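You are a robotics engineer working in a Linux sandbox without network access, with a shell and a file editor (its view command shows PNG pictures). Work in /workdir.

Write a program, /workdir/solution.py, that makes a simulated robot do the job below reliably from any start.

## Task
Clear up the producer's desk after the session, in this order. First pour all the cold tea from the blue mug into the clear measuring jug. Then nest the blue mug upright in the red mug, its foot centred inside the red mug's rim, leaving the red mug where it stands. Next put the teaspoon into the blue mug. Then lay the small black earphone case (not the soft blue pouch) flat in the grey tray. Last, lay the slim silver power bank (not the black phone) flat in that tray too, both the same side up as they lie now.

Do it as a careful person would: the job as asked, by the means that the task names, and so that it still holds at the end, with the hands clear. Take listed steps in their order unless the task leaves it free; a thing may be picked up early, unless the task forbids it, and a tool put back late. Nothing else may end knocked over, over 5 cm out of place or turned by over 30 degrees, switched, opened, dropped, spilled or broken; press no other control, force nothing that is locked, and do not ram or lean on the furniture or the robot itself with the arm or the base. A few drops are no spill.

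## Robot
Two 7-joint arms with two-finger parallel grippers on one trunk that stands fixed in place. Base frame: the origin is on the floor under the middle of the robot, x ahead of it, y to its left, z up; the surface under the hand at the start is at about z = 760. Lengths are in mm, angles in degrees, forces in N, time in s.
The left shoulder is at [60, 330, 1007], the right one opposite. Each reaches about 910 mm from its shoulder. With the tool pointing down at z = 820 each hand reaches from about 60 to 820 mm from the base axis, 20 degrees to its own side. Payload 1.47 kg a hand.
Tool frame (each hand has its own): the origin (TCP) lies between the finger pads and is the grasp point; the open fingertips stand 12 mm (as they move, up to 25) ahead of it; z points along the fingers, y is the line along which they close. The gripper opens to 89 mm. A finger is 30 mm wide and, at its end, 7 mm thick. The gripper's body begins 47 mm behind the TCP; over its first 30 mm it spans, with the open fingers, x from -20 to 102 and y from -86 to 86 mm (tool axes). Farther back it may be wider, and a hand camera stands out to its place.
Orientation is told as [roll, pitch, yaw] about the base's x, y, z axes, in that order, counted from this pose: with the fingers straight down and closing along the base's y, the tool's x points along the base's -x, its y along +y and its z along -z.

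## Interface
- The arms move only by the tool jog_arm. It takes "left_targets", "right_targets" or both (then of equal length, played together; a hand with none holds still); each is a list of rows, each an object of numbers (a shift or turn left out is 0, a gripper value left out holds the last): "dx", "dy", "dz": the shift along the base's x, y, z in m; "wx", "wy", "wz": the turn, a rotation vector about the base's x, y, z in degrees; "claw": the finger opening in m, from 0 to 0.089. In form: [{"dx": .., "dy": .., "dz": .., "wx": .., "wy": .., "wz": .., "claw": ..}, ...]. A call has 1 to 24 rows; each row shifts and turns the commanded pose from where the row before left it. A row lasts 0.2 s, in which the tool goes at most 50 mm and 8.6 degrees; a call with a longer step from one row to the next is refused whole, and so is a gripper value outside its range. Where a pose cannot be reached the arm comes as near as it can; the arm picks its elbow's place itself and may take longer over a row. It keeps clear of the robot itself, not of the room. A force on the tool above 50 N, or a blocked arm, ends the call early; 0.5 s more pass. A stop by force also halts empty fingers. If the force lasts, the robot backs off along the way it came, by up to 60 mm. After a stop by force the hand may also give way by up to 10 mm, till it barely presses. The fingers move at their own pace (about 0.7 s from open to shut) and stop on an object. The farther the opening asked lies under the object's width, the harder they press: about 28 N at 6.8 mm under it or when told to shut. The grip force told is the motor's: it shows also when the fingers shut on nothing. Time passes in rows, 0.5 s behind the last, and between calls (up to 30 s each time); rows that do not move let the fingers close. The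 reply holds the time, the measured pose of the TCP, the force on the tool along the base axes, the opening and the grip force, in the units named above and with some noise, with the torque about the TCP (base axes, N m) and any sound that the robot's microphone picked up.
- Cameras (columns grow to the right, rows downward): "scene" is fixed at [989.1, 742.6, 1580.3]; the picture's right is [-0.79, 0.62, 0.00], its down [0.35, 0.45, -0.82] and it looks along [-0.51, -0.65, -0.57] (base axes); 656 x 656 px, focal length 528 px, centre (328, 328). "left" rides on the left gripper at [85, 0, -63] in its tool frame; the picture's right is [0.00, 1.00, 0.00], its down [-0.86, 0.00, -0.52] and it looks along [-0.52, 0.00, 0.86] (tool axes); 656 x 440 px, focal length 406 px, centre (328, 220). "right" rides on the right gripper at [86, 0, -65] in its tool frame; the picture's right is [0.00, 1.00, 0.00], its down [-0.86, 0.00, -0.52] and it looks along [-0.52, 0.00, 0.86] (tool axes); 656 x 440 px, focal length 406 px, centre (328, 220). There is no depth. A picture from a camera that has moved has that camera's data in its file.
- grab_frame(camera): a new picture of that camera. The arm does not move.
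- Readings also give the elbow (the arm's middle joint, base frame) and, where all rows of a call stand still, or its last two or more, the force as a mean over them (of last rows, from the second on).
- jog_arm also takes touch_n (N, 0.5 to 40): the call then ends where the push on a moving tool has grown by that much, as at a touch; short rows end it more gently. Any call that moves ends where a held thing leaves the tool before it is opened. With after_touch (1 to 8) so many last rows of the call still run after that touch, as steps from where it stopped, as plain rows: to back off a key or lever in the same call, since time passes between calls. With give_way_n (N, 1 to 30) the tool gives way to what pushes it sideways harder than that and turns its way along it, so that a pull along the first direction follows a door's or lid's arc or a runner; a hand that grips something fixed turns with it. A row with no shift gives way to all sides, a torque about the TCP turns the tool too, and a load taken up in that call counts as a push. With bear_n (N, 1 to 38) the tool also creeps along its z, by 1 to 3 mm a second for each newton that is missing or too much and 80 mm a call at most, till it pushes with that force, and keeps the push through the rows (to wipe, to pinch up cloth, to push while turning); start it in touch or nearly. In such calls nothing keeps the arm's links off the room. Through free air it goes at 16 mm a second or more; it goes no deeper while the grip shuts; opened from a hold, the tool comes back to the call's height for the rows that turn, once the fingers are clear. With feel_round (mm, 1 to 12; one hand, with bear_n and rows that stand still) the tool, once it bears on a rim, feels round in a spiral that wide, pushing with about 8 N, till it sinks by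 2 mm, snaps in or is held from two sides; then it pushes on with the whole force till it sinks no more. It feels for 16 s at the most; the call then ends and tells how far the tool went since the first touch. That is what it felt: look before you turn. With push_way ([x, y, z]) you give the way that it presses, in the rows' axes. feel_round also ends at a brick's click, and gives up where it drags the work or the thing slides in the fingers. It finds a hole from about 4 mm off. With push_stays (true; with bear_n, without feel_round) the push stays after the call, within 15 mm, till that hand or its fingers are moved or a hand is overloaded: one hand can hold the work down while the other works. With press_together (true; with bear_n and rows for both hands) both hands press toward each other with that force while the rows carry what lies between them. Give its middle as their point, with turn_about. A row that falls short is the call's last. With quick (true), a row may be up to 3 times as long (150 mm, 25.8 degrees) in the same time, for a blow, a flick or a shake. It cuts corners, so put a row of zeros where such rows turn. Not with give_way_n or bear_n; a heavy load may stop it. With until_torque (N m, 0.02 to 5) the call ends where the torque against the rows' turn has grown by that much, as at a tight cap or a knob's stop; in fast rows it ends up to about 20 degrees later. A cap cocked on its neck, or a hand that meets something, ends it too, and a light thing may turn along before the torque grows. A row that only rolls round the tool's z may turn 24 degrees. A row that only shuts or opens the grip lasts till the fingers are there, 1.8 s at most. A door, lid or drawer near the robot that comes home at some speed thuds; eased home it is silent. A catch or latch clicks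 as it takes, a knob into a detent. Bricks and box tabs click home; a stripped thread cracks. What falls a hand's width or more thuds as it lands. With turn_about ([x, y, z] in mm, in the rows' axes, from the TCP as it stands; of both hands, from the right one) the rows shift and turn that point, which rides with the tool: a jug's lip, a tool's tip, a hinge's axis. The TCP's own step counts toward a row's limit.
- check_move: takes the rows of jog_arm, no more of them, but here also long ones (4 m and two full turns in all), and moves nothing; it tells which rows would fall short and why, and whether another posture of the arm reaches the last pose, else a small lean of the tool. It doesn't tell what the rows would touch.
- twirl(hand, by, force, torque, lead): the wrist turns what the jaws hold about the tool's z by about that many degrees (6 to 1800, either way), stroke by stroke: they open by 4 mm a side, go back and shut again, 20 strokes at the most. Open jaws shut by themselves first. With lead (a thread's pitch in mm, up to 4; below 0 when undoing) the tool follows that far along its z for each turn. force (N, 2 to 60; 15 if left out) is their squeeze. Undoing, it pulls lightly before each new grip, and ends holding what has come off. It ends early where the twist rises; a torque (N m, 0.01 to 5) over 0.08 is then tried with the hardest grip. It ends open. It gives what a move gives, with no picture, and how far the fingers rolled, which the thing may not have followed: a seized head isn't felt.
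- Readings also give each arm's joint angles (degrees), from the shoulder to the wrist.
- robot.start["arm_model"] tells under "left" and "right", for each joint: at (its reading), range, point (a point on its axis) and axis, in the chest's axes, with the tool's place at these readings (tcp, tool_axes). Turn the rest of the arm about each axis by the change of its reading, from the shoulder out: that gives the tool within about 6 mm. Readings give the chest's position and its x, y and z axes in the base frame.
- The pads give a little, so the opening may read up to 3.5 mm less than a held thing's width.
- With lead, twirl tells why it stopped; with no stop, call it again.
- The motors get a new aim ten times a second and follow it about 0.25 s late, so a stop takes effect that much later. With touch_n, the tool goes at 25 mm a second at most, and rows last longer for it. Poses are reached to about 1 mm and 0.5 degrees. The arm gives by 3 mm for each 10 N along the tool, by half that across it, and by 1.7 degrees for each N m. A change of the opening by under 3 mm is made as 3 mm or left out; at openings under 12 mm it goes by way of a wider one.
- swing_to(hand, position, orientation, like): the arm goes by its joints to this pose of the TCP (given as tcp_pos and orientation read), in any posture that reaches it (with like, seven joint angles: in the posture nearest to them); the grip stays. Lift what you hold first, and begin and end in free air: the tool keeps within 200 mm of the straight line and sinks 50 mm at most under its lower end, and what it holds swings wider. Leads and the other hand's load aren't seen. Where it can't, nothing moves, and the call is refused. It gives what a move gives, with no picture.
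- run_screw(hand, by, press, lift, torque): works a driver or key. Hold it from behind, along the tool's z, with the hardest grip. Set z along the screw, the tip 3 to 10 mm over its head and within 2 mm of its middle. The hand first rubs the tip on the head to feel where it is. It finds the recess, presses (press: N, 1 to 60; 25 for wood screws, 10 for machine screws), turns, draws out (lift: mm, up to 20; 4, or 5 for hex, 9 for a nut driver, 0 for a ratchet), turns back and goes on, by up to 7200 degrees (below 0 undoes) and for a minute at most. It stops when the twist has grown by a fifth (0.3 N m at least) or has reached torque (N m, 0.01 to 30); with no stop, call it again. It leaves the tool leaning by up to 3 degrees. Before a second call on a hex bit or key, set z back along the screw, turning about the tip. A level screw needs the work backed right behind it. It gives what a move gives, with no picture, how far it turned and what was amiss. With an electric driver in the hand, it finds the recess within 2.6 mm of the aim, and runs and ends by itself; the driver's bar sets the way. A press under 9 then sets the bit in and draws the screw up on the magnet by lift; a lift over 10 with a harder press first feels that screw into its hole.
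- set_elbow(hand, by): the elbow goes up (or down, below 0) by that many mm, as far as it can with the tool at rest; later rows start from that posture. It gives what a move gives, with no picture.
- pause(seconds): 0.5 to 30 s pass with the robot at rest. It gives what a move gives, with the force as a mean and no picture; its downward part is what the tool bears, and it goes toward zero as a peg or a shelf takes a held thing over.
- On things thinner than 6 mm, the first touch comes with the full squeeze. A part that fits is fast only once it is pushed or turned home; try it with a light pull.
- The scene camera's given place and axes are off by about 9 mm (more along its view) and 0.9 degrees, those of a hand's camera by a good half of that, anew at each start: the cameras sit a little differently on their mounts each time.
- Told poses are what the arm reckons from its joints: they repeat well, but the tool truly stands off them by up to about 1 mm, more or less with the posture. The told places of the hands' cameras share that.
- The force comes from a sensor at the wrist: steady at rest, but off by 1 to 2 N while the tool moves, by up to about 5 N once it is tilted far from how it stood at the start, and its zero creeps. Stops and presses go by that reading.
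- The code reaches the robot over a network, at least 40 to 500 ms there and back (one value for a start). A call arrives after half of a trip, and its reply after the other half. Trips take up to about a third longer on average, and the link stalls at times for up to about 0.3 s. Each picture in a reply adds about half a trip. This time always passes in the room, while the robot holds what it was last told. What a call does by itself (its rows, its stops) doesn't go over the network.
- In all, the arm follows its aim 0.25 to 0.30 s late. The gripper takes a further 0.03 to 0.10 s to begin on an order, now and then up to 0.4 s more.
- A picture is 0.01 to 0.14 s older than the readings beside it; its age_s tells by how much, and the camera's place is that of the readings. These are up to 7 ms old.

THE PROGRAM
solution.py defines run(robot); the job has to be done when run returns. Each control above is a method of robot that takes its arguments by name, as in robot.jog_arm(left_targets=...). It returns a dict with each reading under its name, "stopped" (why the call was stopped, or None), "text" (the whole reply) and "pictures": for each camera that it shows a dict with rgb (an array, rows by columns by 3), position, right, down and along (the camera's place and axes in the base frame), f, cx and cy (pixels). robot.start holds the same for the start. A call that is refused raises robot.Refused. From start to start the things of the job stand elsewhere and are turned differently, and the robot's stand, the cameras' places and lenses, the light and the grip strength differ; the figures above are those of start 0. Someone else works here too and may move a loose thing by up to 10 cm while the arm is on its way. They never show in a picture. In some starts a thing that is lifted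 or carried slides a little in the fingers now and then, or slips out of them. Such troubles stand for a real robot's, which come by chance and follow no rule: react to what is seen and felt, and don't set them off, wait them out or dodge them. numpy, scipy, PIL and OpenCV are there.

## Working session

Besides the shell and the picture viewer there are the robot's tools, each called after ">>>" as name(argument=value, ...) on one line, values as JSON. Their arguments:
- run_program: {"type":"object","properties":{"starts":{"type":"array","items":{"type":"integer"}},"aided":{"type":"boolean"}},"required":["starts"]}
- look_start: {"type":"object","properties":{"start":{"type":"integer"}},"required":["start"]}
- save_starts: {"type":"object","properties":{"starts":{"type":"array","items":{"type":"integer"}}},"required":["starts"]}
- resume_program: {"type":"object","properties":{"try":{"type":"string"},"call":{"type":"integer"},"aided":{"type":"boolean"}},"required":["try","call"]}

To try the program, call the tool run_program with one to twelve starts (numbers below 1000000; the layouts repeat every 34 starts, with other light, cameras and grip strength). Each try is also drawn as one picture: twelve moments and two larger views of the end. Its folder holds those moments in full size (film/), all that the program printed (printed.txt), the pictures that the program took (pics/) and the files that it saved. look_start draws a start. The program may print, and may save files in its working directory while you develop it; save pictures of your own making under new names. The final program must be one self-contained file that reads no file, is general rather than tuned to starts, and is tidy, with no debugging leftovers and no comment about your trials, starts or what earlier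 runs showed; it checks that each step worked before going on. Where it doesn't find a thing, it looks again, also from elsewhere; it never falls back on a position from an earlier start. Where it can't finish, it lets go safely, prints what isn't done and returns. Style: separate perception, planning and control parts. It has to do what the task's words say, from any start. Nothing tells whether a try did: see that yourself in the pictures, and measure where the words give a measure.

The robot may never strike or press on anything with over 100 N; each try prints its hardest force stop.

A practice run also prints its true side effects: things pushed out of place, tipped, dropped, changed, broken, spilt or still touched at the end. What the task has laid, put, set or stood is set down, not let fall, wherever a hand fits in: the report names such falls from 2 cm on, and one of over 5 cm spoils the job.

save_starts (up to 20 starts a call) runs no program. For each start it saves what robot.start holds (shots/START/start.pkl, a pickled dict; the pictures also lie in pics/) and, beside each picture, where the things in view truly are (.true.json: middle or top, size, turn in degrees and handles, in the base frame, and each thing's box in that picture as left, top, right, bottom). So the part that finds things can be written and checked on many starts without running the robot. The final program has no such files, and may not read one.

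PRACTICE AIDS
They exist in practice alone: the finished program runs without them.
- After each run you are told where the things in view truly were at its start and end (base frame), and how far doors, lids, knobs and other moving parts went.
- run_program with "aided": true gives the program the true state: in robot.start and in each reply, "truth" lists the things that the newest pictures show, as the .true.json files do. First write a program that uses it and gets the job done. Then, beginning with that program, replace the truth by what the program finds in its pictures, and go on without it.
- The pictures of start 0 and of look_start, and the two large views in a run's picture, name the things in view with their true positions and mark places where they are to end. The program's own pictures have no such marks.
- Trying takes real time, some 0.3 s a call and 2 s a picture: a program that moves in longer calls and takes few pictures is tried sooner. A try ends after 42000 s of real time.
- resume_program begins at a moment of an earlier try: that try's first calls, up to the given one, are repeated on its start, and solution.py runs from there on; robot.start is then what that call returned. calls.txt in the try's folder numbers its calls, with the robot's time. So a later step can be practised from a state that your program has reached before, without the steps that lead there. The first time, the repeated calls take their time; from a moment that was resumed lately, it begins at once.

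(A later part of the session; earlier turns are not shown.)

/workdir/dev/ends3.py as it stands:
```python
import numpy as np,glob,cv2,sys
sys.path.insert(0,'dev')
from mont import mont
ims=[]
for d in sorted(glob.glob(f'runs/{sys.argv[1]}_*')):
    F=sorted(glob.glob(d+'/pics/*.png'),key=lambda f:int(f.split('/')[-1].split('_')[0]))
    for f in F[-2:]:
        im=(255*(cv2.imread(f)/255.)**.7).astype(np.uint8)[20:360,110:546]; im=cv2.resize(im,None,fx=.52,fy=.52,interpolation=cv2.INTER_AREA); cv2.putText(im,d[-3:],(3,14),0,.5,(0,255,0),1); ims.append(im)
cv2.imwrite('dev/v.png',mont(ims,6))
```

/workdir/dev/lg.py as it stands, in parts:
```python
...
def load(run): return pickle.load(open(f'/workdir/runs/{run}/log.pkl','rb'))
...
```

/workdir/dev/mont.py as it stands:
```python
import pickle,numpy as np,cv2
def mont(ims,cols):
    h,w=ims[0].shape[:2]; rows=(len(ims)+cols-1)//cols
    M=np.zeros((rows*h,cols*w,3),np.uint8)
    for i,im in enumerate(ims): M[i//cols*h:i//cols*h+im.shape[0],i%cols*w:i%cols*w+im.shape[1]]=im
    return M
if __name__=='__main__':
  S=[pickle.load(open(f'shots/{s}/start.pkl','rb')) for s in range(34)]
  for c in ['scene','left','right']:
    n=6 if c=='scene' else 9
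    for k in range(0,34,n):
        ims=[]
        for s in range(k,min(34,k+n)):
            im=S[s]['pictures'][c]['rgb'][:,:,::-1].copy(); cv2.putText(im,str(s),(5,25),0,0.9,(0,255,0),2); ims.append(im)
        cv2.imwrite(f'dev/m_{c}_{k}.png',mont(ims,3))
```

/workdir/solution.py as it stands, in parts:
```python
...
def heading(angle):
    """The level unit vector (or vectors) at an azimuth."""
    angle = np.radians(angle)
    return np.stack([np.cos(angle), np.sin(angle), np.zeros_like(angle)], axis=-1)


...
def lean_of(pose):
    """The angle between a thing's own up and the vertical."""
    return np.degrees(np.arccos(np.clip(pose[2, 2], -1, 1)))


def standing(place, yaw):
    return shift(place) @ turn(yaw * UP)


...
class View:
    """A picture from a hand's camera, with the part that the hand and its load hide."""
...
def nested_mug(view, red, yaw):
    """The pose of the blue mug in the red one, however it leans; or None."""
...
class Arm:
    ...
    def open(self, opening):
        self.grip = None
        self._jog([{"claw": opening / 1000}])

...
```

>>> run_program(starts=[188,189,190,192,193,194,195,197,201,202,203,204])

```text
start 188: the program ran to its end; ended at 480 s after 278 calls; force stops 0; side effects: none; picture: runs/065_start188/film.png
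truly, at the start (base frame, mm): mug middle [460.0, -340.0, 807.0], turned -96.0 degrees; measuring jug middle [773.0, -395.0, 832.0], turned -145.0 degrees; mug middle [789.0, 70.0, 807.0], turned -96.0 degrees; teaspoon middle [448.0, -170.0, 767.0], turned -19.0 degrees; earphone case middle [567.0, 462.0, 809.0], turned 112.0 degrees; drive tray top [530.0, 80.0, 763.0], turned -90.0 degrees; slim power bank middle [776.0, -126.0, 766.0], turned 160.0 degrees; drive tray middle [530.0, 80.0, 772.0], turned -90.0 degrees
truly, at the end (base frame, mm): mug middle [808.0, 83.0, 899.0], turned -17.0 degrees; measuring jug middle [773.0, -395.0, 832.0], turned -145.0 degrees; mug middle [789.0, 70.0, 807.0], turned -97.0 degrees; teaspoon middle [812.0, 85.0, 921.0], turned 171.0 degrees; earphone case middle [532.0, 19.0, 779.0], turned 0.0 degrees; drive tray top [530.0, 80.0, 763.0], turned -90.0 degrees; slim power bank middle [531.0, 124.0, 770.0], turned -180.0 degrees; soft pouch middle [537.0, 576.0, 809.0]; mobile phone middle [525.0, 269.0, 764.0], turned -93.0 degrees
truly, parts that move: right light bar power key slides from 0 (shut) to 3 (open) mm: -0 at the start, -0 to -0 on the way, -0 at the end; headphone amplifier singer level knob turns from 0 (shut) to 270 (open) degrees: -0 at the start, -0 to -0 on the way, -0 at the end; headphone amplifier drums level knob turns from 0 (shut) to 270 (open) degrees: -0 at the start, -0 to -0 on the way, -0 at the end; headphone amplifier guest level knob turns from 0 (shut) to 270 (open) degrees: -0 at the start, -0 to -0 on the way, -0 at the end; microphone preamp gain knob turns from 0 (shut) to 270 (open) degrees: -0 at the start, -0 to -0 on the way, -0 at the end; microphone preamp low cut selector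 turns from 0 (shut) to 120 (open) degrees: -0 at the start, -0 to -0 on the way, -0 at the end; microphone preamp pad switch turns from -7 (shut) to 7 (open) degrees: -7 at the start, -7 to -7 on the way, -7 at the end; wide screen power key slides from 0 (shut) to 3 (open) mm: -0 at the start, -0 to -0 on the way, -0 at the end
The desk is cleared.

start 189: the program ran to its end; ended at 444 s after 284 calls; force stops 0; side effects: none; picture: runs/065_start189/film.png
truly, at the start (base frame, mm): mug middle [517.0, -441.0, 807.0], turned -86.0 degrees; measuring jug middle [681.0, -498.0, 832.0], turned -75.0 degrees; mug middle [694.0, -310.0, 807.0], turned 35.0 degrees; teaspoon middle [533.0, -222.0, 767.0], turned -62.0 degrees; earphone case middle [357.0, 441.0, 809.0], turned 53.0 degrees; drive tray top [480.0, 30.0, 763.0], turned -90.0 degrees; slim power bank middle [785.0, -10.0, 766.0], turned -16.0 degrees; drive tray middle [480.0, 30.0, 772.0], turned -90.0 degrees
truly, at the end (base frame, mm): mug middle [690.0, -334.0, 899.0], turned -50.0 degrees; measuring jug middle [681.0, -498.0, 832.0], turned -75.0 degrees; mug middle [694.0, -310.0, 807.0], turned 35.0 degrees; teaspoon middle [697.0, -317.0, 920.0], turned 157.0 degrees; earphone case middle [480.0, -31.0, 779.0], turned 0.0 degrees; drive tray top [480.0, 30.0, 763.0], turned -90.0 degrees; slim power bank middle [479.0, 76.0, 770.0], turned 0.0 degrees; soft pouch middle [487.0, 526.0, 809.0]; right light bar middle [912.0, -492.0, 1091.0], turned -90.0 degrees; padded laptop sleeve middle [465.0, 497.0, 777.0], turned -89.0 degrees; mobile phone middle [475.0, 219.0, 764.0], turned -93.0 degrees
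truly, parts that move: microphone preamp gain knob turns from 0 (shut) to 270 (open) degrees: -0 at the start, -0 to -0 on the way, -0 at the end; microphone preamp low cut selector turns from 0 (shut) to 120 (open) degrees: -0 at the start, -0 to -0 on the way, -0 at the end; microphone preamp pad switch turns from -7 (shut) to 7 (open) degrees: -7 at the start, -7 to -7 on the way, -7 at the end; headphone amplifier singer level knob turns from 0 (shut) to 270 (open) degrees: -0 at the start, -0 to -0 on the way, -0 at the end; headphone amplifier drums level knob turns from 0 (shut) to 270 (open) degrees: -0 at the start, -0 to -0 on the way, -0 at the end; headphone amplifier guest level knob turns from 0 (shut) to 270 (open) degrees: -0 at the start, -0 to -0 on the way, -0 at the end; microphone preamp phantom power switch turns from -7 (shut) to 7 (open) degrees: -7 at the start, -7 to -7 on the way, -7 at the end; right light bar power key slides from 0 (shut) to 3 (open) mm: -0 at the start, -0 to -0 on the way, -0 at the end
Setback: the teaspoon is not where it was expected
The desk is cleared.

start 190: the program ran to its end; ended at 434 s after 268 calls; force stops 0; side effects: none; picture: runs/065_start190/film.png
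truly, at the start (base frame, mm): mug middle [570.0, -381.0, 807.0], turned 101.0 degrees; measuring jug middle [762.0, -397.0, 832.0], turned -5.0 degrees; mug middle [696.0, -271.0, 807.0], turned 1.0 degrees; teaspoon middle [414.0, -355.0, 767.0], turned -76.0 degrees; earphone case middle [439.0, 314.0, 809.0], turned 22.0 degrees; drive tray top [530.0, -70.0, 763.0], turned -90.0 degrees; slim power bank middle [777.0, -154.0, 766.0], turned -29.0 degrees
truly, at the end (base frame, mm): mug middle [661.0, -265.0, 899.0], turned 160.0 degrees; measuring jug middle [762.0, -397.0, 832.0], turned -5.0 degrees; mug middle [696.0, -271.0, 807.0], turned 1.0 degrees; teaspoon middle [686.0, -288.0, 921.0], turned 114.0 degrees; earphone case middle [531.0, -20.0, 779.0], turned 0.0 degrees; drive tray top [530.0, -70.0, 763.0], turned -90.0 degrees; slim power bank middle [531.0, -124.0, 770.0], turned 0.0 degrees; soft pouch middle [537.0, 426.0, 809.0]; padded laptop sleeve middle [515.0, 397.0, 777.0], turned -89.0 degrees
truly, parts that move: microphone preamp gain knob turns from 0 (shut) to 270 (open) degrees: -0 at the start, -0 to -0 on the way, -0 at the end; headphone amplifier singer level knob turns from 0 (shut) to 270 (open) degrees: -0 at the start, -0 to -0 on the way, -0 at the end; headphone amplifier drums level knob turns from 0 (shut) to 270 (open) degrees: -0 at the start, -0 to -0 on the way, -0 at the end; headphone amplifier guest level knob turns from 0 (shut) to 270 (open) degrees: -0 at the start, -0 to -0 on the way, -0 at the end
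The desk is cleared.

start 192: the program ran to its end; ended at 516 s after 287 calls; force stops 0; side effects: none; picture: runs/065_start192/film.png
truly, at the start (base frame, mm): mug middle [415.0, -453.0, 807.0], turned 100.0 degrees; measuring jug middle [635.0, -391.0, 832.0], turned 89.0 degrees; mug middle [685.0, -115.0, 807.0], turned -132.0 degrees; teaspoon middle [528.0, -310.0, 767.0], turned 77.0 degrees; earphone case middle [351.0, 393.0, 809.0], turned -27.0 degrees; drive tray top [480.0, -20.0, 763.0], turned -90.0 degrees; slim power bank middle [609.0, -4.0, 766.0], turned 88.0 degrees
truly, at the end (base frame, mm): mug middle [680.0, -108.0, 899.0], turned -161.0 degrees; measuring jug middle [635.0, -391.0, 832.0], turned 89.0 degrees; mug middle [685.0, -115.0, 807.0], turned -132.0 degrees; teaspoon middle [718.0, -98.0, 923.0], turned -174.0 degrees; earphone case middle [482.0, -82.0, 779.0], turned -179.0 degrees; drive tray top [480.0, -20.0, 763.0], turned -90.0 degrees; slim power bank middle [481.0, 26.0, 770.0], turned 180.0 degrees; soft pouch middle [487.0, 476.0, 809.0]; padded laptop sleeve middle [465.0, 447.0, 777.0], turned -89.0 degrees
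truly, parts that move: headphone amplifier singer level knob turns from 0 (shut) to 270 (open) degrees: -0 at the start, -0 to -0 on the way, -0 at the end; microphone preamp gain knob turns from 0 (shut) to 270 (open) degrees: -0 at the start, -0 to -0 on the way, -0 at the end; microphone preamp low cut selector turns from 0 (shut) to 120 (open) degrees: -0 at the start, -0 to -0 on the way, -0 at the end; microphone preamp pad switch turns from -7 (shut) to 7 (open) degrees: -7 at the start, -7 to -7 on the way, -7 at the end; headphone amplifier drums level knob turns from 0 (shut) to 270 (open) degrees: -0 at the start, -0 to -0 on the way, -0 at the end; headphone amplifier guest level knob turns from 0 (shut) to 270 (open) degrees: -0 at the start, -0 to -0 on the way, -0 at the end
The desk is cleared.

start 193: the program ran to its end; ended at 437 s after 282 calls; force stops 0; side effects: none; picture: runs/065_start193/film.png
truly, at the start (base frame, mm): mug middle [457.0, -327.0, 807.0], turned 86.0 degrees; measuring jug middle [616.0, -307.0, 832.0], turned 21.0 degrees; mug middle [599.0, -140.0, 807.0], turned -146.0 degrees; teaspoon middle [357.0, -346.0, 767.0], turned -73.0 degrees; earphone case middle [506.0, 353.0, 809.0], turned 62.0 degrees; drive tray top [430.0, -20.0, 763.0], turned -90.0 degrees; slim power bank middle [562.0, -4.0, 766.0], turned -140.0 degrees
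truly, at the end (base frame, mm): mug middle [597.0, -134.0, 899.0], turned -166.0 degrees; measuring jug middle [616.0, -307.0, 832.0], turned 21.0 degrees; mug middle [599.0, -140.0, 807.0], turned -146.0 degrees; teaspoon middle [630.0, -121.0, 921.0], turned -150.0 degrees; earphone case middle [430.0, -80.0, 779.0], turned 0.0 degrees; drive tray top [430.0, -20.0, 763.0], turned -90.0 degrees; slim power bank middle [431.0, 23.0, 770.0], turned -180.0 degrees; soft pouch middle [437.0, 476.0, 809.0]; padded laptop sleeve middle [415.0, 447.0, 777.0], turned -89.0 degrees
truly, parts that move: headphone amplifier singer level knob turns from 0 (shut) to 270 (open) degrees: -0 at the start, -0 to -0 on the way, -0 at the end; headphone amplifier drums level knob turns from 0 (shut) to 270 (open) degrees: -0 at the start, -0 to -0 on the way, -0 at the end; right light bar power key slides from 0 (shut) to 3 (open) mm: -0 at the start, -0 to -0 on the way, -0 at the end; microphone preamp gain knob turns from 0 (shut) to 270 (open) degrees: -0 at the start, -0 to -0 on the way, -0 at the end; microphone preamp low cut selector turns from 0 (shut) to 120 (open) degrees: -0 at the start, -0 to -0 on the way, -0 at the end; microphone preamp pad switch turns from -7 (shut) to 7 (open) degrees: -7 at the start, -7 to -7 on the way, -7 at the end; power panel mains switch turns from -7 (shut) to 7 (open) degrees: 7 at the start, 7 to 7 on the way, 7 at the end
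The desk is cleared.

start 194: the program ran to its end; ended at 544 s after 368 calls; force stops 0; side effects: none; picture: runs/065_start194/film.png
truly, at the start (base frame, mm): mug middle [455.0, -275.0, 807.0], turned -72.0 degrees; measuring jug middle [747.0, -387.0, 832.0], turned -98.0 degrees; mug middle [750.0, -106.0, 807.0], turned 97.0 degrees; teaspoon middle [402.0, -161.0, 767.0], turned 4.0 degrees; earphone case middle [350.0, 445.0, 809.0], turned -149.0 degrees; drive tray top [480.0, 30.0, 763.0], turned -90.0 degrees; slim power bank middle [642.0, -21.0, 766.0], turned 88.0 degrees; drive tray middle [480.0, 30.0, 772.0], turned -90.0 degrees
truly, at the end (base frame, mm): mug middle [764.0, -111.0, 899.0], turned 44.0 degrees; measuring jug middle [747.0, -387.0, 832.0], turned -98.0 degrees; mug middle [750.0, -107.0, 807.0], turned 97.0 degrees; teaspoon middle [770.0, -136.0, 925.0], turned 152.0 degrees; earphone case middle [480.0, -32.0, 779.0], turned -180.0 degrees; drive tray top [480.0, 30.0, 763.0], turned -90.0 degrees; slim power bank middle [481.0, 76.0, 770.0], turned 180.0 degrees; soft pouch middle [487.0, 526.0, 809.0]; right light bar middle [912.0, -492.0, 1091.0], turned -90.0 degrees; padded laptop sleeve middle [465.0, 497.0, 777.0], turned -89.0 degrees; right light bar power key middle [894.0, -492.0, 960.0], slid to -0.0 (shut 0.0, open 3.0)
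truly, parts that move: right light bar power key slides from 0 (shut) to 3 (open) mm: -0 at the start, -0 to -0 on the way, -0 at the end; headphone amplifier drums level knob turns from 0 (shut) to 270 (open) degrees: -0 at the start, -0 to -0 on the way, -0 at the end; microphone preamp gain knob turns from 0 (shut) to 270 (open) degrees: -0 at the start, -0 to -0 on the way, -0 at the end; microphone preamp low cut selector turns from 0 (shut) to 120 (open) degrees: -0 at the start, -0 to -0 on the way, -0 at the end; microphone preamp pad switch turns from -7 (shut) to 7 (open) degrees: -7 at the start, -7 to -7 on the way, -7 at the end; headphone amplifier singer level knob turns from 0 (shut) to 270 (open) degrees: -0 at the start, -0 to -0 on the way, -0 at the end; headphone amplifier guest level knob turns from 0 (shut) to 270 (open) degrees: -0 at the start, -0 to -0 on the way, -0 at the end; wide screen power key slides from 0 (shut) to 3 (open) mm: -0 at the start, -0 to -0 on the way, -0 at the end
Setback: the blue mug left the fingers
Setback: the blue mug has slid in the fingers
Setback: the blue mug has slid in the fingers
The desk is cleared.

start 195: the program ran to its end; ended at 526 s after 321 calls; force stops 0; side effects: none; picture: runs/065_start195/film.png
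truly, at the start (base frame, mm): mug middle [589.0, -342.0, 807.0], turned -116.0 degrees; measuring jug middle [744.0, -265.0, 832.0], turned 77.0 degrees; mug middle [786.0, -76.0, 807.0], turned -2.0 degrees; teaspoon middle [460.0, -70.0, 767.0], turned 96.0 degrees; earphone case middle [471.0, 434.0, 809.0], turned -173.0 degrees; drive tray top [580.0, 30.0, 763.0], turned -90.0 degrees; slim power bank middle [761.0, 28.0, 766.0], turned -118.0 degrees
truly, at the end (base frame, mm): mug middle [749.0, -76.0, 897.0], turned -177.0 degrees; measuring jug middle [744.0, -265.0, 832.0], turned 77.0 degrees; mug middle [786.0, -76.0, 807.0], turned -2.0 degrees; teaspoon middle [773.0, -73.0, 916.0], turned -151.0 degrees; earphone case middle [580.0, 83.0, 779.0], turned 1.0 degrees; drive tray top [580.0, 30.0, 763.0], turned -90.0 degrees; slim power bank middle [581.0, -24.0, 770.0], turned -180.0 degrees; soft pouch middle [587.0, 526.0, 809.0]
truly, parts that move: headphone amplifier singer level knob turns from 0 (shut) to 270 (open) degrees: -0 at the start, -0 to -0 on the way, -0 at the end; headphone amplifier drums level knob turns from 0 (shut) to 270 (open) degrees: -0 at the start, -0 to -0 on the way, -0 at the end
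Setback: the blue mug has swung in the fingers
The desk is cleared.

start 197: the program ran to its end; ended at 419 s after 278 calls; force stops 0; side effects: none; picture: runs/065_start197/film.png
truly, at the start (base frame, mm): mug middle [449.0, -374.0, 807.0], turned -79.0 degrees; measuring jug middle [614.0, -402.0, 832.0], turned -102.0 degrees; mug middle [681.0, -167.0, 807.0], turned -51.0 degrees; teaspoon middle [388.0, -173.0, 767.0], turned 125.0 degrees; earphone case middle [382.0, 464.0, 809.0], turned -86.0 degrees; drive tray top [430.0, 80.0, 763.0], turned -90.0 degrees; slim power bank middle [609.0, 67.0, 766.0], turned 127.0 degrees
truly, at the end (base frame, mm): mug middle [655.0, -164.0, 899.0], turned -145.0 degrees; measuring jug middle [614.0, -402.0, 832.0], turned -102.0 degrees; mug middle [681.0, -167.0, 807.0], turned -51.0 degrees; teaspoon middle [690.0, -152.0, 922.0], turned -175.0 degrees; earphone case middle [431.0, 18.0, 779.0], turned 179.0 degrees; drive tray top [430.0, 80.0, 763.0], turned -90.0 degrees; slim power bank middle [430.0, 126.0, 770.0], turned 0.0 degrees; right light bar middle [862.0, -442.0, 1091.0], turned -90.0 degrees; right light bar power key middle [844.0, -442.0, 960.0], slid to -0.0 (shut 0.0, open 3.0); soft pouch middle [437.0, 576.0, 809.0]; mobile phone middle [425.0, 269.0, 764.0], turned -93.0 degrees; microphone preamp low cut selector middle [786.0, -529.0, 875.0], turned to -0.0 degrees (shut 0.0, open 120.0); padded laptop sleeve middle [415.0, 547.0, 777.0], turned -89.0 degrees
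truly, parts that move: right light bar power key slides from 0 (shut) to 3 (open) mm: -0 at the start, -0 to -0 on the way, -0 at the end; microphone preamp gain knob turns from 0 (shut) to 270 (open) degrees: -0 at the start, -0 to -0 on the way, -0 at the end; microphone preamp low cut selector turns from 0 (shut) to 120 (open) degrees: -0 at the start, -0 to -0 on the way, -0 at the end; microphone preamp pad switch turns from -7 (shut) to 7 (open) degrees: -7 at the start, -7 to -7 on the way, -7 at the end; headphone amplifier singer level knob turns from 0 (shut) to 270 (open) degrees: -0 at the start, -0 to -0 on the way, -0 at the end; headphone amplifier drums level knob turns from 0 (shut) to 270 (open) degrees: -0 at the start, -0 to -0 on the way, -0 at the end; headphone amplifier guest level knob turns from 0 (shut) to 270 (open) degrees: -0 at the start, -0 to -0 on the way, -0 at the end; wide screen power key slides from 0 (shut) to 3 (open) mm: -0 at the start, -0 to -0 on the way, -0 at the end
The desk is cleared.

start 201: the program ran to its end; ended at 429 s after 271 calls; force stops 0; side effects: none; picture: runs/065_start201/film.png
truly, at the start (base frame, mm): mug middle [492.0, -313.0, 807.0], turned 104.0 degrees; measuring jug middle [692.0, -286.0, 832.0], turned 160.0 degrees; mug middle [741.0, -118.0, 807.0], turned -4.0 degrees; teaspoon middle [398.0, -290.0, 767.0], turned -90.0 degrees; earphone case middle [346.0, 461.0, 809.0], turned 159.0 degrees; drive tray top [480.0, -20.0, 763.0], turned -90.0 degrees; slim power bank middle [597.0, -90.0, 766.0], turned -19.0 degrees; drive tray middle [480.0, -20.0, 772.0], turned -90.0 degrees; mobile phone middle [475.0, 169.0, 764.0], turned -93.0 degrees
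truly, at the end (base frame, mm): mug middle [732.0, -102.0, 899.0], turned 58.0 degrees; measuring jug middle [692.0, -286.0, 832.0], turned 160.0 degrees; mug middle [741.0, -118.0, 807.0], turned -4.0 degrees; teaspoon middle [741.0, -108.0, 923.0], turned -154.0 degrees; earphone case middle [481.0, -80.0, 779.0], turned 1.0 degrees; drive tray top [480.0, -20.0, 763.0], turned -90.0 degrees; slim power bank middle [481.0, 34.0, 770.0], turned 0.0 degrees; soft pouch middle [487.0, 476.0, 809.0]; padded laptop sleeve middle [465.0, 447.0, 777.0], turned -89.0 degrees
truly, parts that move: microphone preamp gain knob turns from 0 (shut) to 270 (open) degrees: -0 at the start, -0 to -0 on the way, -0 at the end; microphone preamp low cut selector turns from 0 (shut) to 120 (open) degrees: -0 at the start, -0 to -0 on the way, -0 at the end; headphone amplifier singer level knob turns from 0 (shut) to 270 (open) degrees: -0 at the start, -0 to -0 on the way, -0 at the end; microphone preamp pad switch turns from -7 (shut) to 7 (open) degrees: -7 at the start, -7 to -7 on the way, -7 at the end
The desk is cleared.

start 202: the program ran to its end; ended at 456 s after 286 calls; force stops 0; side effects: none; picture: runs/065_start202/film.png
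truly, at the start (base frame, mm): mug middle [380.0, -330.0, 807.0], turned -1.0 degrees; measuring jug middle [638.0, -454.0, 832.0], turned 82.0 degrees; mug middle [667.0, -42.0, 807.0], turned -164.0 degrees; teaspoon middle [535.0, -276.0, 767.0], turned -117.0 degrees; earphone case middle [316.0, 512.0, 809.0], turned 14.0 degrees; drive tray top [430.0, 80.0, 763.0], turned -90.0 degrees; slim power bank middle [558.0, 56.0, 766.0], turned -81.0 degrees; drive tray middle [430.0, 80.0, 772.0], turned -90.0 degrees
truly, at the end (base frame, mm): mug middle [674.0, -52.0, 899.0], turned -123.0 degrees; measuring jug middle [638.0, -454.0, 832.0], turned 82.0 degrees; mug middle [667.0, -42.0, 807.0], turned -164.0 degrees; teaspoon middle [699.0, -28.0, 920.0], turned -145.0 degrees; earphone case middle [430.0, 16.0, 779.0], turned 180.0 degrees; drive tray top [430.0, 80.0, 763.0], turned -90.0 degrees; slim power bank middle [430.0, 124.0, 770.0], turned -180.0 degrees; right light bar middle [862.0, -442.0, 1091.0], turned -90.0 degrees; soft pouch middle [437.0, 576.0, 809.0]; mobile phone middle [425.0, 269.0, 764.0], turned -93.0 degrees; microphone preamp low cut selector middle [786.0, -529.0, 875.0], turned to -0.0 degrees (shut 0.0, open 120.0); padded laptop sleeve middle [415.0, 547.0, 777.0], turned -89.0 degrees
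truly, parts that move: microphone preamp gain knob turns from 0 (shut) to 270 (open) degrees: -0 at the start, -0 to -0 on the way, -0 at the end; microphone preamp low cut selector turns from 0 (shut) to 120 (open) degrees: -0 at the start, -0 to -0 on the way, -0 at the end; microphone preamp pad switch turns from -7 (shut) to 7 (open) degrees: -7 at the start, -7 to -7 on the way, -7 at the end; headphone amplifier singer level knob turns from 0 (shut) to 270 (open) degrees: -0 at the start, -0 to -0 on the way, -0 at the end; headphone amplifier drums level knob turns from 0 (shut) to 270 (open) degrees: -0 at the start, -0 to -0 on the way, -0 at the end; headphone amplifier guest level knob turns from 0 (shut) to 270 (open) degrees: -0 at the start, -0 to -0 on the way, -0 at the end; right light bar power key slides from 0 (shut) to 3 (open) mm: -0 at the start, -0 to -0 on the way, -0 at the end
The desk is cleared.

start 203: the program ran to its end; ended at 449 s after 276 calls; force stops 0; side effects: none; picture: runs/065_start203/film.png
truly, at the start (base frame, mm): mug middle [499.0, -440.0, 807.0], turned 132.0 degrees; measuring jug middle [685.0, -490.0, 832.0], turned -100.0 degrees; mug middle [761.0, -217.0, 807.0], turned 154.0 degrees; teaspoon middle [458.0, -219.0, 767.0], turned 4.0 degrees; earphone case middle [533.0, 348.0, 809.0], turned -111.0 degrees; drive tray top [530.0, -20.0, 763.0], turned -90.0 degrees; slim power bank middle [758.0, -16.0, 766.0], turned -80.0 degrees; drive tray middle [530.0, -20.0, 772.0], turned -90.0 degrees
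truly, at the end (base frame, mm): mug middle [759.0, -229.0, 897.0], turned -170.0 degrees; measuring jug middle [685.0, -490.0, 832.0], turned -100.0 degrees; mug middle [761.0, -218.0, 807.0], turned 155.0 degrees; teaspoon middle [782.0, -221.0, 917.0], turned -140.0 degrees; earphone case middle [531.0, 30.0, 779.0], turned -180.0 degrees; drive tray top [530.0, -20.0, 763.0], turned -90.0 degrees; slim power bank middle [530.0, -74.0, 770.0], turned 0.0 degrees; soft pouch middle [537.0, 476.0, 809.0]; padded laptop sleeve middle [515.0, 447.0, 777.0], turned -89.0 degrees
truly, parts that move: right light bar power key slides from 0 (shut) to 3 (open) mm: -0 at the start, -0 to -0 on the way, -0 at the end; microphone preamp gain knob turns from 0 (shut) to 270 (open) degrees: -0 at the start, -0 to -0 on the way, -0 at the end; microphone preamp low cut selector turns from 0 (shut) to 120 (open) degrees: -0 at the start, -0 to -0 on the way, -0 at the end; headphone amplifier singer level knob turns from 0 (shut) to 270 (open) degrees: -0 at the start, -0 to -0 on the way, -0 at the end; headphone amplifier drums level knob turns from 0 (shut) to 270 (open) degrees: -0 at the start, -0 to -0 on the way, -0 at the end; headphone amplifier guest level knob turns from 0 (shut) to 270 (open) degrees: -0 at the start, -0 to -0 on the way, -0 at the end; microphone preamp pad switch turns from -7 (shut) to 7 (open) degrees: -7 at the start, -7 to -7 on the way, -7 at the end; keyboard tray slides from 0 (shut) to 170 (open) mm: 0 at the start, 0 to 0 on the way, 0 at the end
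The desk is cleared.

start 204: the program ran to its end; ended at 473 s after 297 calls; force stops 0; side effects: none; picture: runs/065_start204/film.png
truly, at the start (base frame, mm): mug middle [436.0, -341.0, 807.0], turned 61.0 degrees; measuring jug middle [712.0, -439.0, 832.0], turned 27.0 degrees; mug middle [694.0, -63.0, 807.0], turned 149.0 degrees; teaspoon middle [528.0, -143.0, 767.0], turned -75.0 degrees; earphone case middle [491.0, 459.0, 809.0], turned -74.0 degrees; drive tray top [480.0, 80.0, 763.0], turned -90.0 degrees; slim power bank middle [613.0, 70.0, 766.0], turned 167.0 degrees; drive tray middle [480.0, 80.0, 772.0], turned -90.0 degrees
truly, at the end (base frame, mm): mug middle [691.0, -68.0, 899.0], turned 168.0 degrees; measuring jug middle [712.0, -439.0, 832.0], turned 27.0 degrees; mug middle [694.0, -63.0, 807.0], turned 149.0 degrees; teaspoon middle [728.0, -73.0, 921.0], turned 167.0 degrees; earphone case middle [482.0, 20.0, 779.0], turned 180.0 degrees; drive tray top [480.0, 80.0, 763.0], turned -90.0 degrees; slim power bank middle [482.0, 134.0, 770.0], turned -180.0 degrees; right light bar middle [912.0, -442.0, 1091.0], turned -90.0 degrees; soft pouch middle [487.0, 576.0, 809.0]; mobile phone middle [475.0, 269.0, 764.0], turned -93.0 degrees; padded laptop sleeve middle [465.0, 547.0, 777.0], turned -89.0 degrees
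truly, parts that move: microphone preamp gain knob turns from 0 (shut) to 270 (open) degrees: -0 at the start, -0 to -0 on the way, -0 at the end; headphone amplifier singer level knob turns from 0 (shut) to 270 (open) degrees: -0 at the start, -0 to -0 on the way, -0 at the end; headphone amplifier drums level knob turns from 0 (shut) to 270 (open) degrees: -0 at the start, -0 to -0 on the way, -0 at the end; headphone amplifier guest level knob turns from 0 (shut) to 270 (open) degrees: -0 at the start, -0 to -0 on the way, -0 at the end; microphone preamp low cut selector turns from 0 (shut) to 120 (open) degrees: -0 at the start, -0 to -0 on the way, -0 at the end; microphone preamp pad switch turns from -7 (shut) to 7 (open) degrees: -7 at the start, -7 to -7 on the way, -7 at the end; wide screen power key slides from 0 (shut) to 3 (open) mm: -0 at the start, -0 to -0 on the way, -0 at the end; left light bar power key slides from 0 (shut) to 3 (open) mm: -0 at the start, -0 to -0 on the way, -0 at the end
The desk is cleared.
```

```bash
cd /workdir && python - <<'EOF'
import numpy as np
D={188:((808,83,899,-17),(789,70,-97)),189:((690,-334,899,-50),(694,-310,35)),190:((661,-265,899,160),(696,-271,1)),192:((680,-108,899,-161),(685,-115,-132)),193:((597,-134,899,-166),(599,-140,-146)),194:((764,-111,899,44),(750,-107,97)),195:((749,-76,897,-177),(786,-76,-2)),197:((655,-164,899,-145),(681,-167,-51)),201:((732,-102,899,58),(741,-118,-4)),202:((674,-52,899,-123),(667,-42,-164)),203:((759,-229,897,-170),(761,-218,155)),204:((691,-68,899,168),(694,-63,149))}
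h=lambda a:np.array([np.cos(np.radians(a)),np.sin(np.radians(a))])
for k,(b,r) in D.items(): print(k,b[2],round(float(np.linalg.norm(np.array(b[:2])-18*h(b[3])-np.array(r[:2])+18*h(r[2]))),1))
EOF
python dev/ends3.py 065; ls runs/065_start195/film
```

```text
188 899 0.6
189 899 0.8
190 899 0.2
192 899 0.5
193 899 0.6
194 899 1.8
195 897 1.1
197 899 0.7
201 899 0.8
202 899 0.5
203 897 0.6
204 899 1.0
00_0s.png
01_28s.png
02_44s.png
03_75s.png
04_106s.png
05_154s.png
06_181s.png
07_230s.png
08_291s.png
09_362s.png
10_426s.png
11_526s.png
```

View /workdir/dev/v.png

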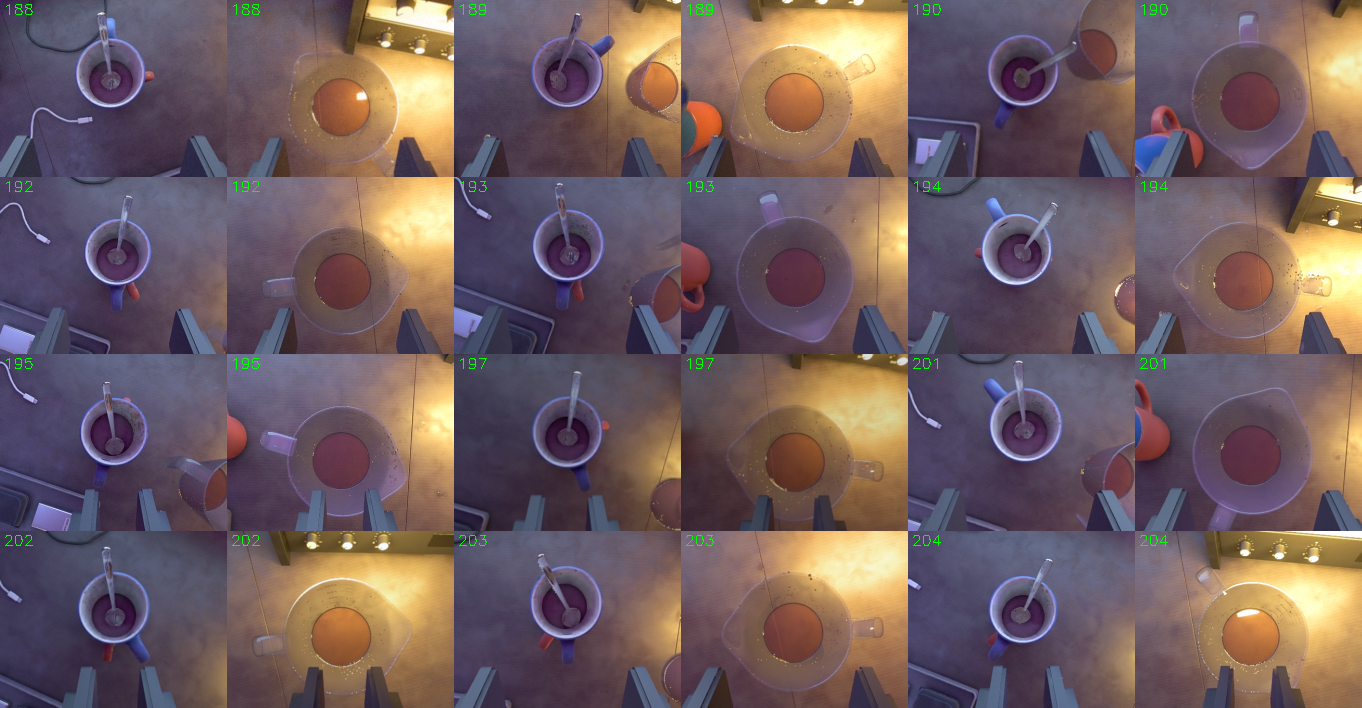

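View /workdir/runs/065_start195/film.png

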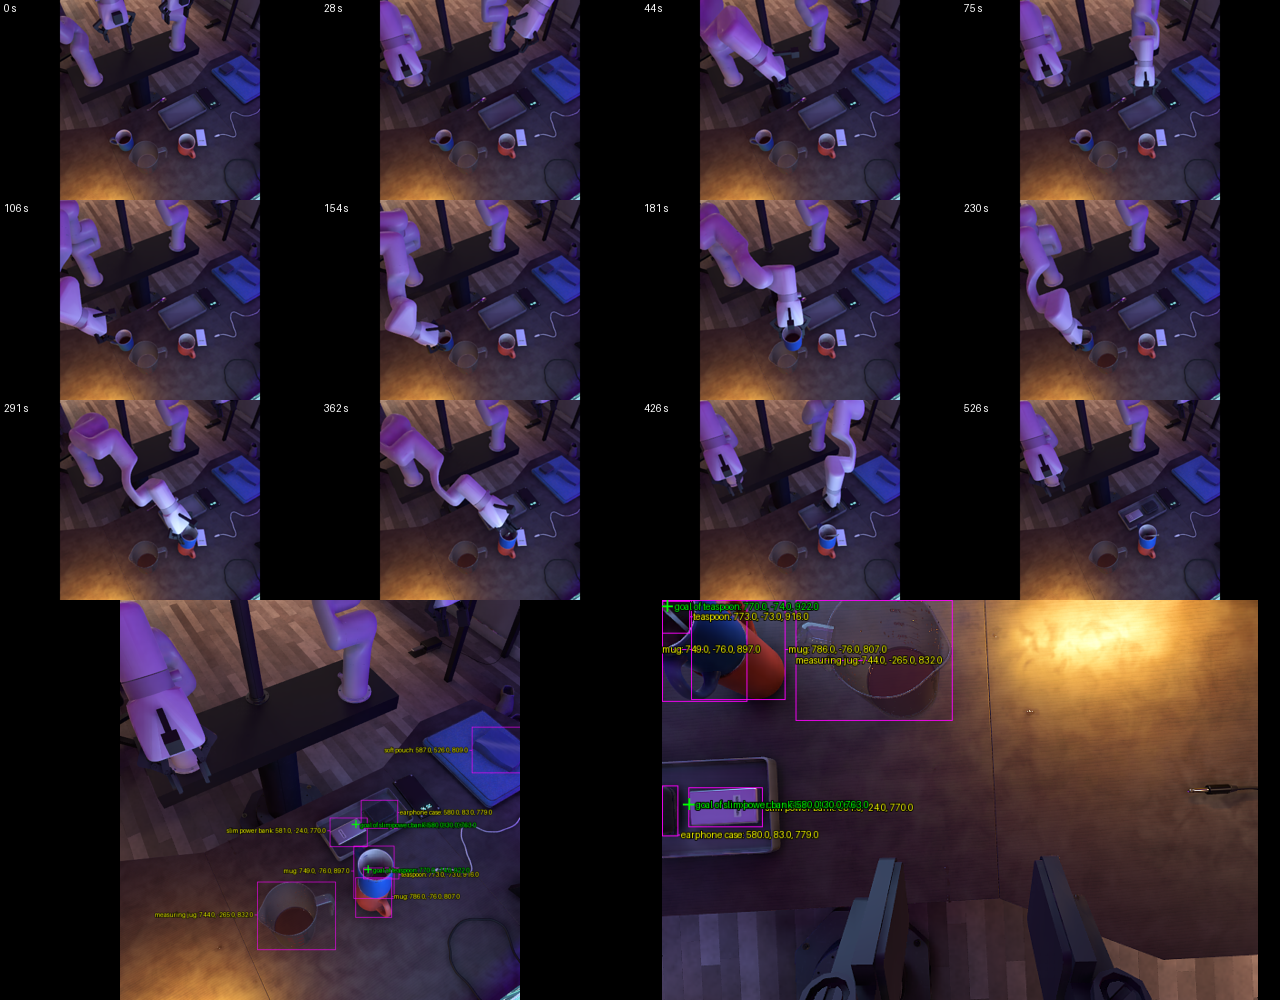

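```bash
cd /workdir && grep -n "def nested_mug" -A32 solution.py; grep -n "^class View" -A28 solution.py; grep -n "def lean_of" -A3 solution.py; sed -n 60,112p runs/065_start194/calls.txt | tr '\n' ';'; ls runs/065_start194/pics/*.png | sed 's/.*\///' | sort -n | tr '\n' ' '
```

```text
813:def nested_mug(view, red, yaw):
814-    """The pose of the blue mug in the red one, however it leans; or None."""
815-    seat = top_of(RED, red) - NEST_DEPTH * UP
816-    rims = [seed for seed in search(view, [MUG_RIM], NESTED, [0]) if level_distance(seed, red) < 50][:3]
817-    leans = [np.cross(UP, place_of(rim) - seat) / BLUE.height for rim in rims]
818-    rim = best_rim(view, [shift(seat) @ turn(np.degrees(lean)) @ turn(yaw * UP) for lean in [np.zeros(3), *leans]])
819-    return None if rim is None else mug_with_axis(view, rim, view.near)
820-
821-
822-def spoon_in_mug(view, mug):
823-    """The pose of the teaspoon, if a straight handle is seen to rise from the mug's floor to its rim; or None."""
824-    shares = np.linspace(0.35, 0.95, 20)[:, None]
825-    feet = np.array([[x, y, MUG_FLOOR] for x, y in product(range(-28, 29, 4), repeat=2) if np.hypot(x, y) < 29])
826-    tops = around(MUG_RIM, -6)
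827-    lines = feet[:, None, None] * (1 - shares) + tops[None, :, None] * shares
828-    pixels = view.project(apply(mug, lines)).reshape(-1, len(shares), 2)
829-    along = pixels[:, -1] - pixels[:, 0]
830-    length = np.linalg.norm(along, axis=1, keepdims=True)
831-    agreement = view.agreement(pixels, (along[:, ::-1] * [1, -1] / length)[:, None])
832-    scores = np.percentile(agreement, 25, axis=1) * (length[:, 0] > 22 * view.scale_at(top_of(BLUE, mug)))
833-    if scores.max() < 0.55:
834-        return None
835-    return leaning_spoon(mug, yaw_of(mug) + azimuth(tops[scores.argmax() % len(tops)]))
836-
837-
838-def has_tea(view, pose):
839-    """Whether the inside of the mug is the deep red of tea, against its white lining."""
840-    bottom, lining = (log_colour(view, apply(pose, points), view.near)
841-                      for points in (inside(MUG_BOTTOM), around(MUG_RIM, -4)))
842-    return -glaze(BLUE, bottom - lining) > 0.34
843-
844-
845-def jug_has_tea(view, jug):
275:class View:
276-    """A picture from a hand's camera, with the part that the hand and its load hide."""
277-    picture: dict
278-    mount: np.ndarray           # the camera's true pose in its told frame, or None while that is not known
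279-    hand: np.ndarray
280-    opening: float
281-    grip: Grip
282-
283-    def __post_init__(self):
284-        picture = self.picture
285-        self.told = np.eye(4)
286-        self.told[:3] = np.column_stack([picture[key] for key in ("right", "down", "along", "position")])
287-        self.calibrated = self.mount is not None
288-        self.camera = self.told @ self.mount if self.calibrated else self.told
289-        self.focal, self.centre = picture["f"], np.array([picture["cx"], picture["cy"]]) - 0.5
290-        self.rgb = cv2.GaussianBlur(picture["rgb"].astype(np.float32), (0, 0), 0.9)
291-        self.brightness = np.log(np.median(self.rgb) + 8)
292-        tones = np.log(self.rgb + 60)
293-        self.tones = tones / np.median(np.abs(np.gradient(tones, axis=1)))      # slopes come in units of the grain
294-        tips = [self.hand @ shift([0, side * self.opening / 2, fingertip(self.opening)]) for side in (-1, 1)]
295-        self.free = self.near = self._unhidden(tips, [FINGER_HULL * [1, side, 1] for side in (-1, 1)])
296-        if self.grip:       # `free` is where the desk shows; `near` is where a mug at the fingers does
297-            self.free = self.free * self._unhidden([self.hand @ self.grip.offset], [self.grip.thing.hull])
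298-            self.near = self._unhidden([], [])
299-
300-    def _unhidden(self, poses, hulls):
301-        mask = np.zeros(self.rgb.shape[:2], np.uint8)
302-        mask[3:-3, 3:-3] = 1
303-        for pose, hull in zip(poses, hulls):
67:def lean_of(pose):
68-    """The angle between a thing's own up and the vertical."""
69-    return np.degrees(np.arccos(np.clip(pose[2, 2], -1, 1)))
70-
60 94.0 s jog_arm;61 95.2 s jog_arm;62 96.3 s pause;63 96.3 s grab_frame;64 98.8 s jog_arm;65 100.8 s set_elbow;66 102.2 s jog_arm;67 103.2 s pause;68 103.2 s grab_frame;69 119.7 s jog_arm;70 120.9 s jog_arm;71 121.9 s pause;72 122.0 s grab_frame;73 124.0 s check_move;74 124.8 s jog_arm;75 127.2 s jog_arm;76 129.0 s set_elbow;77 130.0 s jog_arm;78 131.2 s set_elbow;79 132.2 s pause;80 132.2 s grab_frame;81 133.6 s jog_arm;82 134.4 s jog_arm;83 135.4 s pause;84 135.4 s grab_frame;85 136.4 s jog_arm;86 140.3 s jog_arm;87 141.3 s jog_arm;88 142.4 s pause;89 143.7 s jog_arm;90 145.1 s jog_arm;91 147.1 s jog_arm;92 149.4 s jog_arm;93 150.7 s jog_arm;94 153.1 s jog_arm;95 154.3 s jog_arm;96 155.3 s pause;97 155.4 s grab_frame;98 157.3 s check_move;99 158.1 s jog_arm;100 160.3 s jog_arm;101 162.5 s jog_arm;102 164.4 s set_elbow;103 165.5 s pause;104 165.5 s grab_frame;105 166.9 s jog_arm;106 168.1 s set_elbow;107 168.8 s jog_arm;108 169.9 s pause;109 169.9 s grab_frame;110 174.1 s jog_arm;111 175.0 s jog_arm;112 176.1 s pause;000_left.png 000_right.png 000_scene.png 005_left.png 008_left.png 013_left.png 018_left.png 023_left.png 028_right.png 032_right.png 036_right.png 042_right.png 049_left.png 056_left.png 063_left.png 072_right.png 077_right.png 083_right.png 088_right.png 097_right.png 102_right.png 117_right.png 125_right.png 131_right.png 138_right.png 141_right.png 153_right.png 164_right.png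 170_right.png 179_right.png 189_right.png 194_right.png 209_right.png 213_right.png 230_right.png 238_right.png 242_right.png 248_right.png 255_right.png 260_right.png 272_right.png 280_right.png 283_right.png 296_left.png 300_left.png 324_left.png 328_left.png 335_left.png 338_left.png 348_left.png 359_left.png 363_right.png 370_right.png 373_right.png 383_right.png 395_right.png 397_right.png 401_right.png 404_right.png 407_right.png 
```

View /workdir/runs/065_start194/film.png

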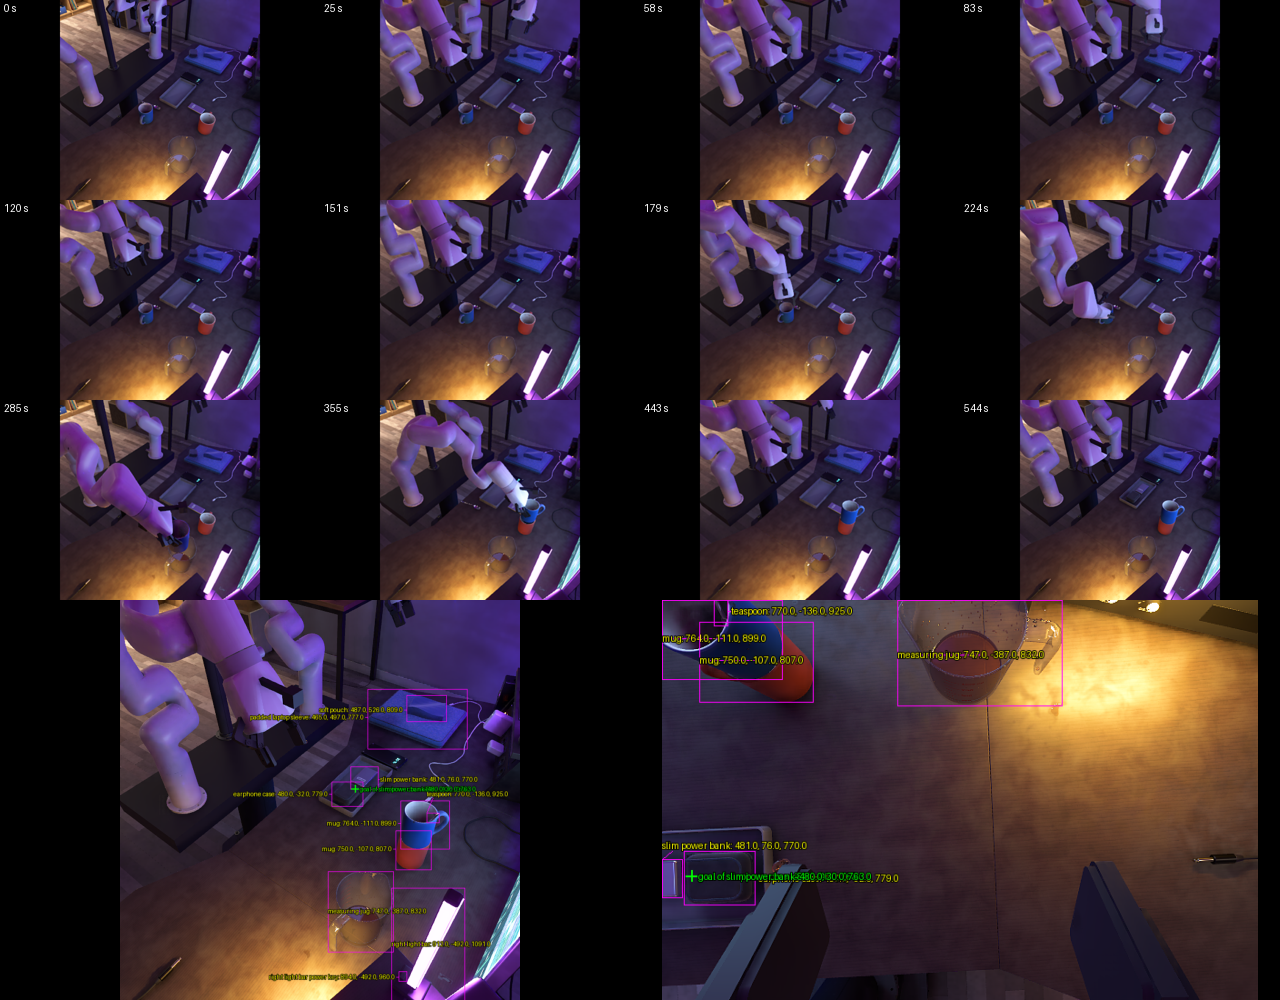

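```bash
cd /workdir && cat > dev/lean.py <<'EOF'
import sys,glob,json,numpy as np,cv2
sys.path.insert(0,'/workdir'); sys.path.insert(0,'/workdir/dev')
import solution as S
from mont import mont
D={188:((808,83,899,-17),(789,70,-97)),189:((690,-334,899,-50),(694,-310,35)),190:((661,-265,899,160),(696,-271,1)),192:((680,-108,899,-161),(685,-115,-132)),193:((597,-134,899,-166),(599,-140,-146)),194:((764,-111,899,44),(750,-107,97)),195:((749,-76,897,-177),(786,-76,-2)),197:((655,-164,899,-145),(681,-167,-51)),201:((732,-102,899,58),(741,-118,-4)),202:((674,-52,899,-123),(667,-42,-164)),203:((759,-229,897,-170),(761,-218,155)),204:((691,-68,899,168),(694,-63,149))}
ims=[]
for k,(b,r) in D.items():
    F=sorted(glob.glob(f'runs/065_start{k}/pics/*.png'),key=lambda f:int(f.split('/')[-1].split('_')[0]))
    red=S.standing(np.array([r[0],r[1],760.])-18.3*S.heading(r[2]),r[2]); out=[]
    for f in F[-3:-1]:
        j={a:np.array(v,float) if isinstance(v,list) else v for a,v in json.load(open(f[:-3]+'json')).items()}
        j['rgb']=np.ascontiguousarray(cv2.imread(f)[:,:,::-1])
        z=-0.52*j['down']+0.854*j['along']; z/=np.linalg.norm(z); x=np.cross(j['right'],z)
        hand=np.eye(4); hand[:3]=np.column_stack([x,j['right'],z,j['position']-85.5*x+64*z])
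        m=S.nested_mug(S.View(j,None,hand,80.,None),red,b[3])
        out.append(None if m is None else round(float(S.lean_of(m)),1))
    print(k,b[2],out)
    if k in (195,203,204):
        p=np.array([*red[:2,3],860.])
        for f in [F[-1],F[-4]]:
            ims.append((255*(cv2.imread(f)/255.)**.7).astype(np.uint8))
cv2.imwrite('dev/v.png',mont([cv2.resize(i,None,fx=.7,fy=.7,interpolation=cv2.INTER_AREA) for i in ims],2))
EOF
python dev/lean.py; rm -rf __pycache__; python - <<'EOF'
import cv2,glob,numpy as np
ims=[]
for k in (195,203,204):
    f=sorted(glob.glob(f'/workdir/runs/065_start{k}/film/*.png'))[-1]; im=cv2.imread(f); print(im.shape)
    ims.append((255*(im/255.)**.7).astype(np.uint8))
cv2.imwrite('/workdir/dev/v.png',np.hstack([cv2.resize(i[i.shape[0]*3//8:i.shape[0]*7//8,i.shape[1]//3:i.shape[1]*5//6],(480,480),interpolation=cv2.INTER_CUBIC) for i in ims]))
EOF
```

```text
188 899 [0.5, 0.6]
189 899 [1.0, 0.8]
190 899 [0.8, 0.7]
192 899 [0.4, 0.5]
193 899 [0.8, 0.8]
194 899 [2.7, 2.6]
195 897 [4.7, 4.6]
197 899 [0.3, 0.2]
201 899 [1.0, 1.0]
202 899 [0.2, 0.1]
203 897 [5.4, 5.5]
204 899 [0.7, 0.7]
(400, 640, 3)
(400, 640, 3)
(400, 640, 3)
```

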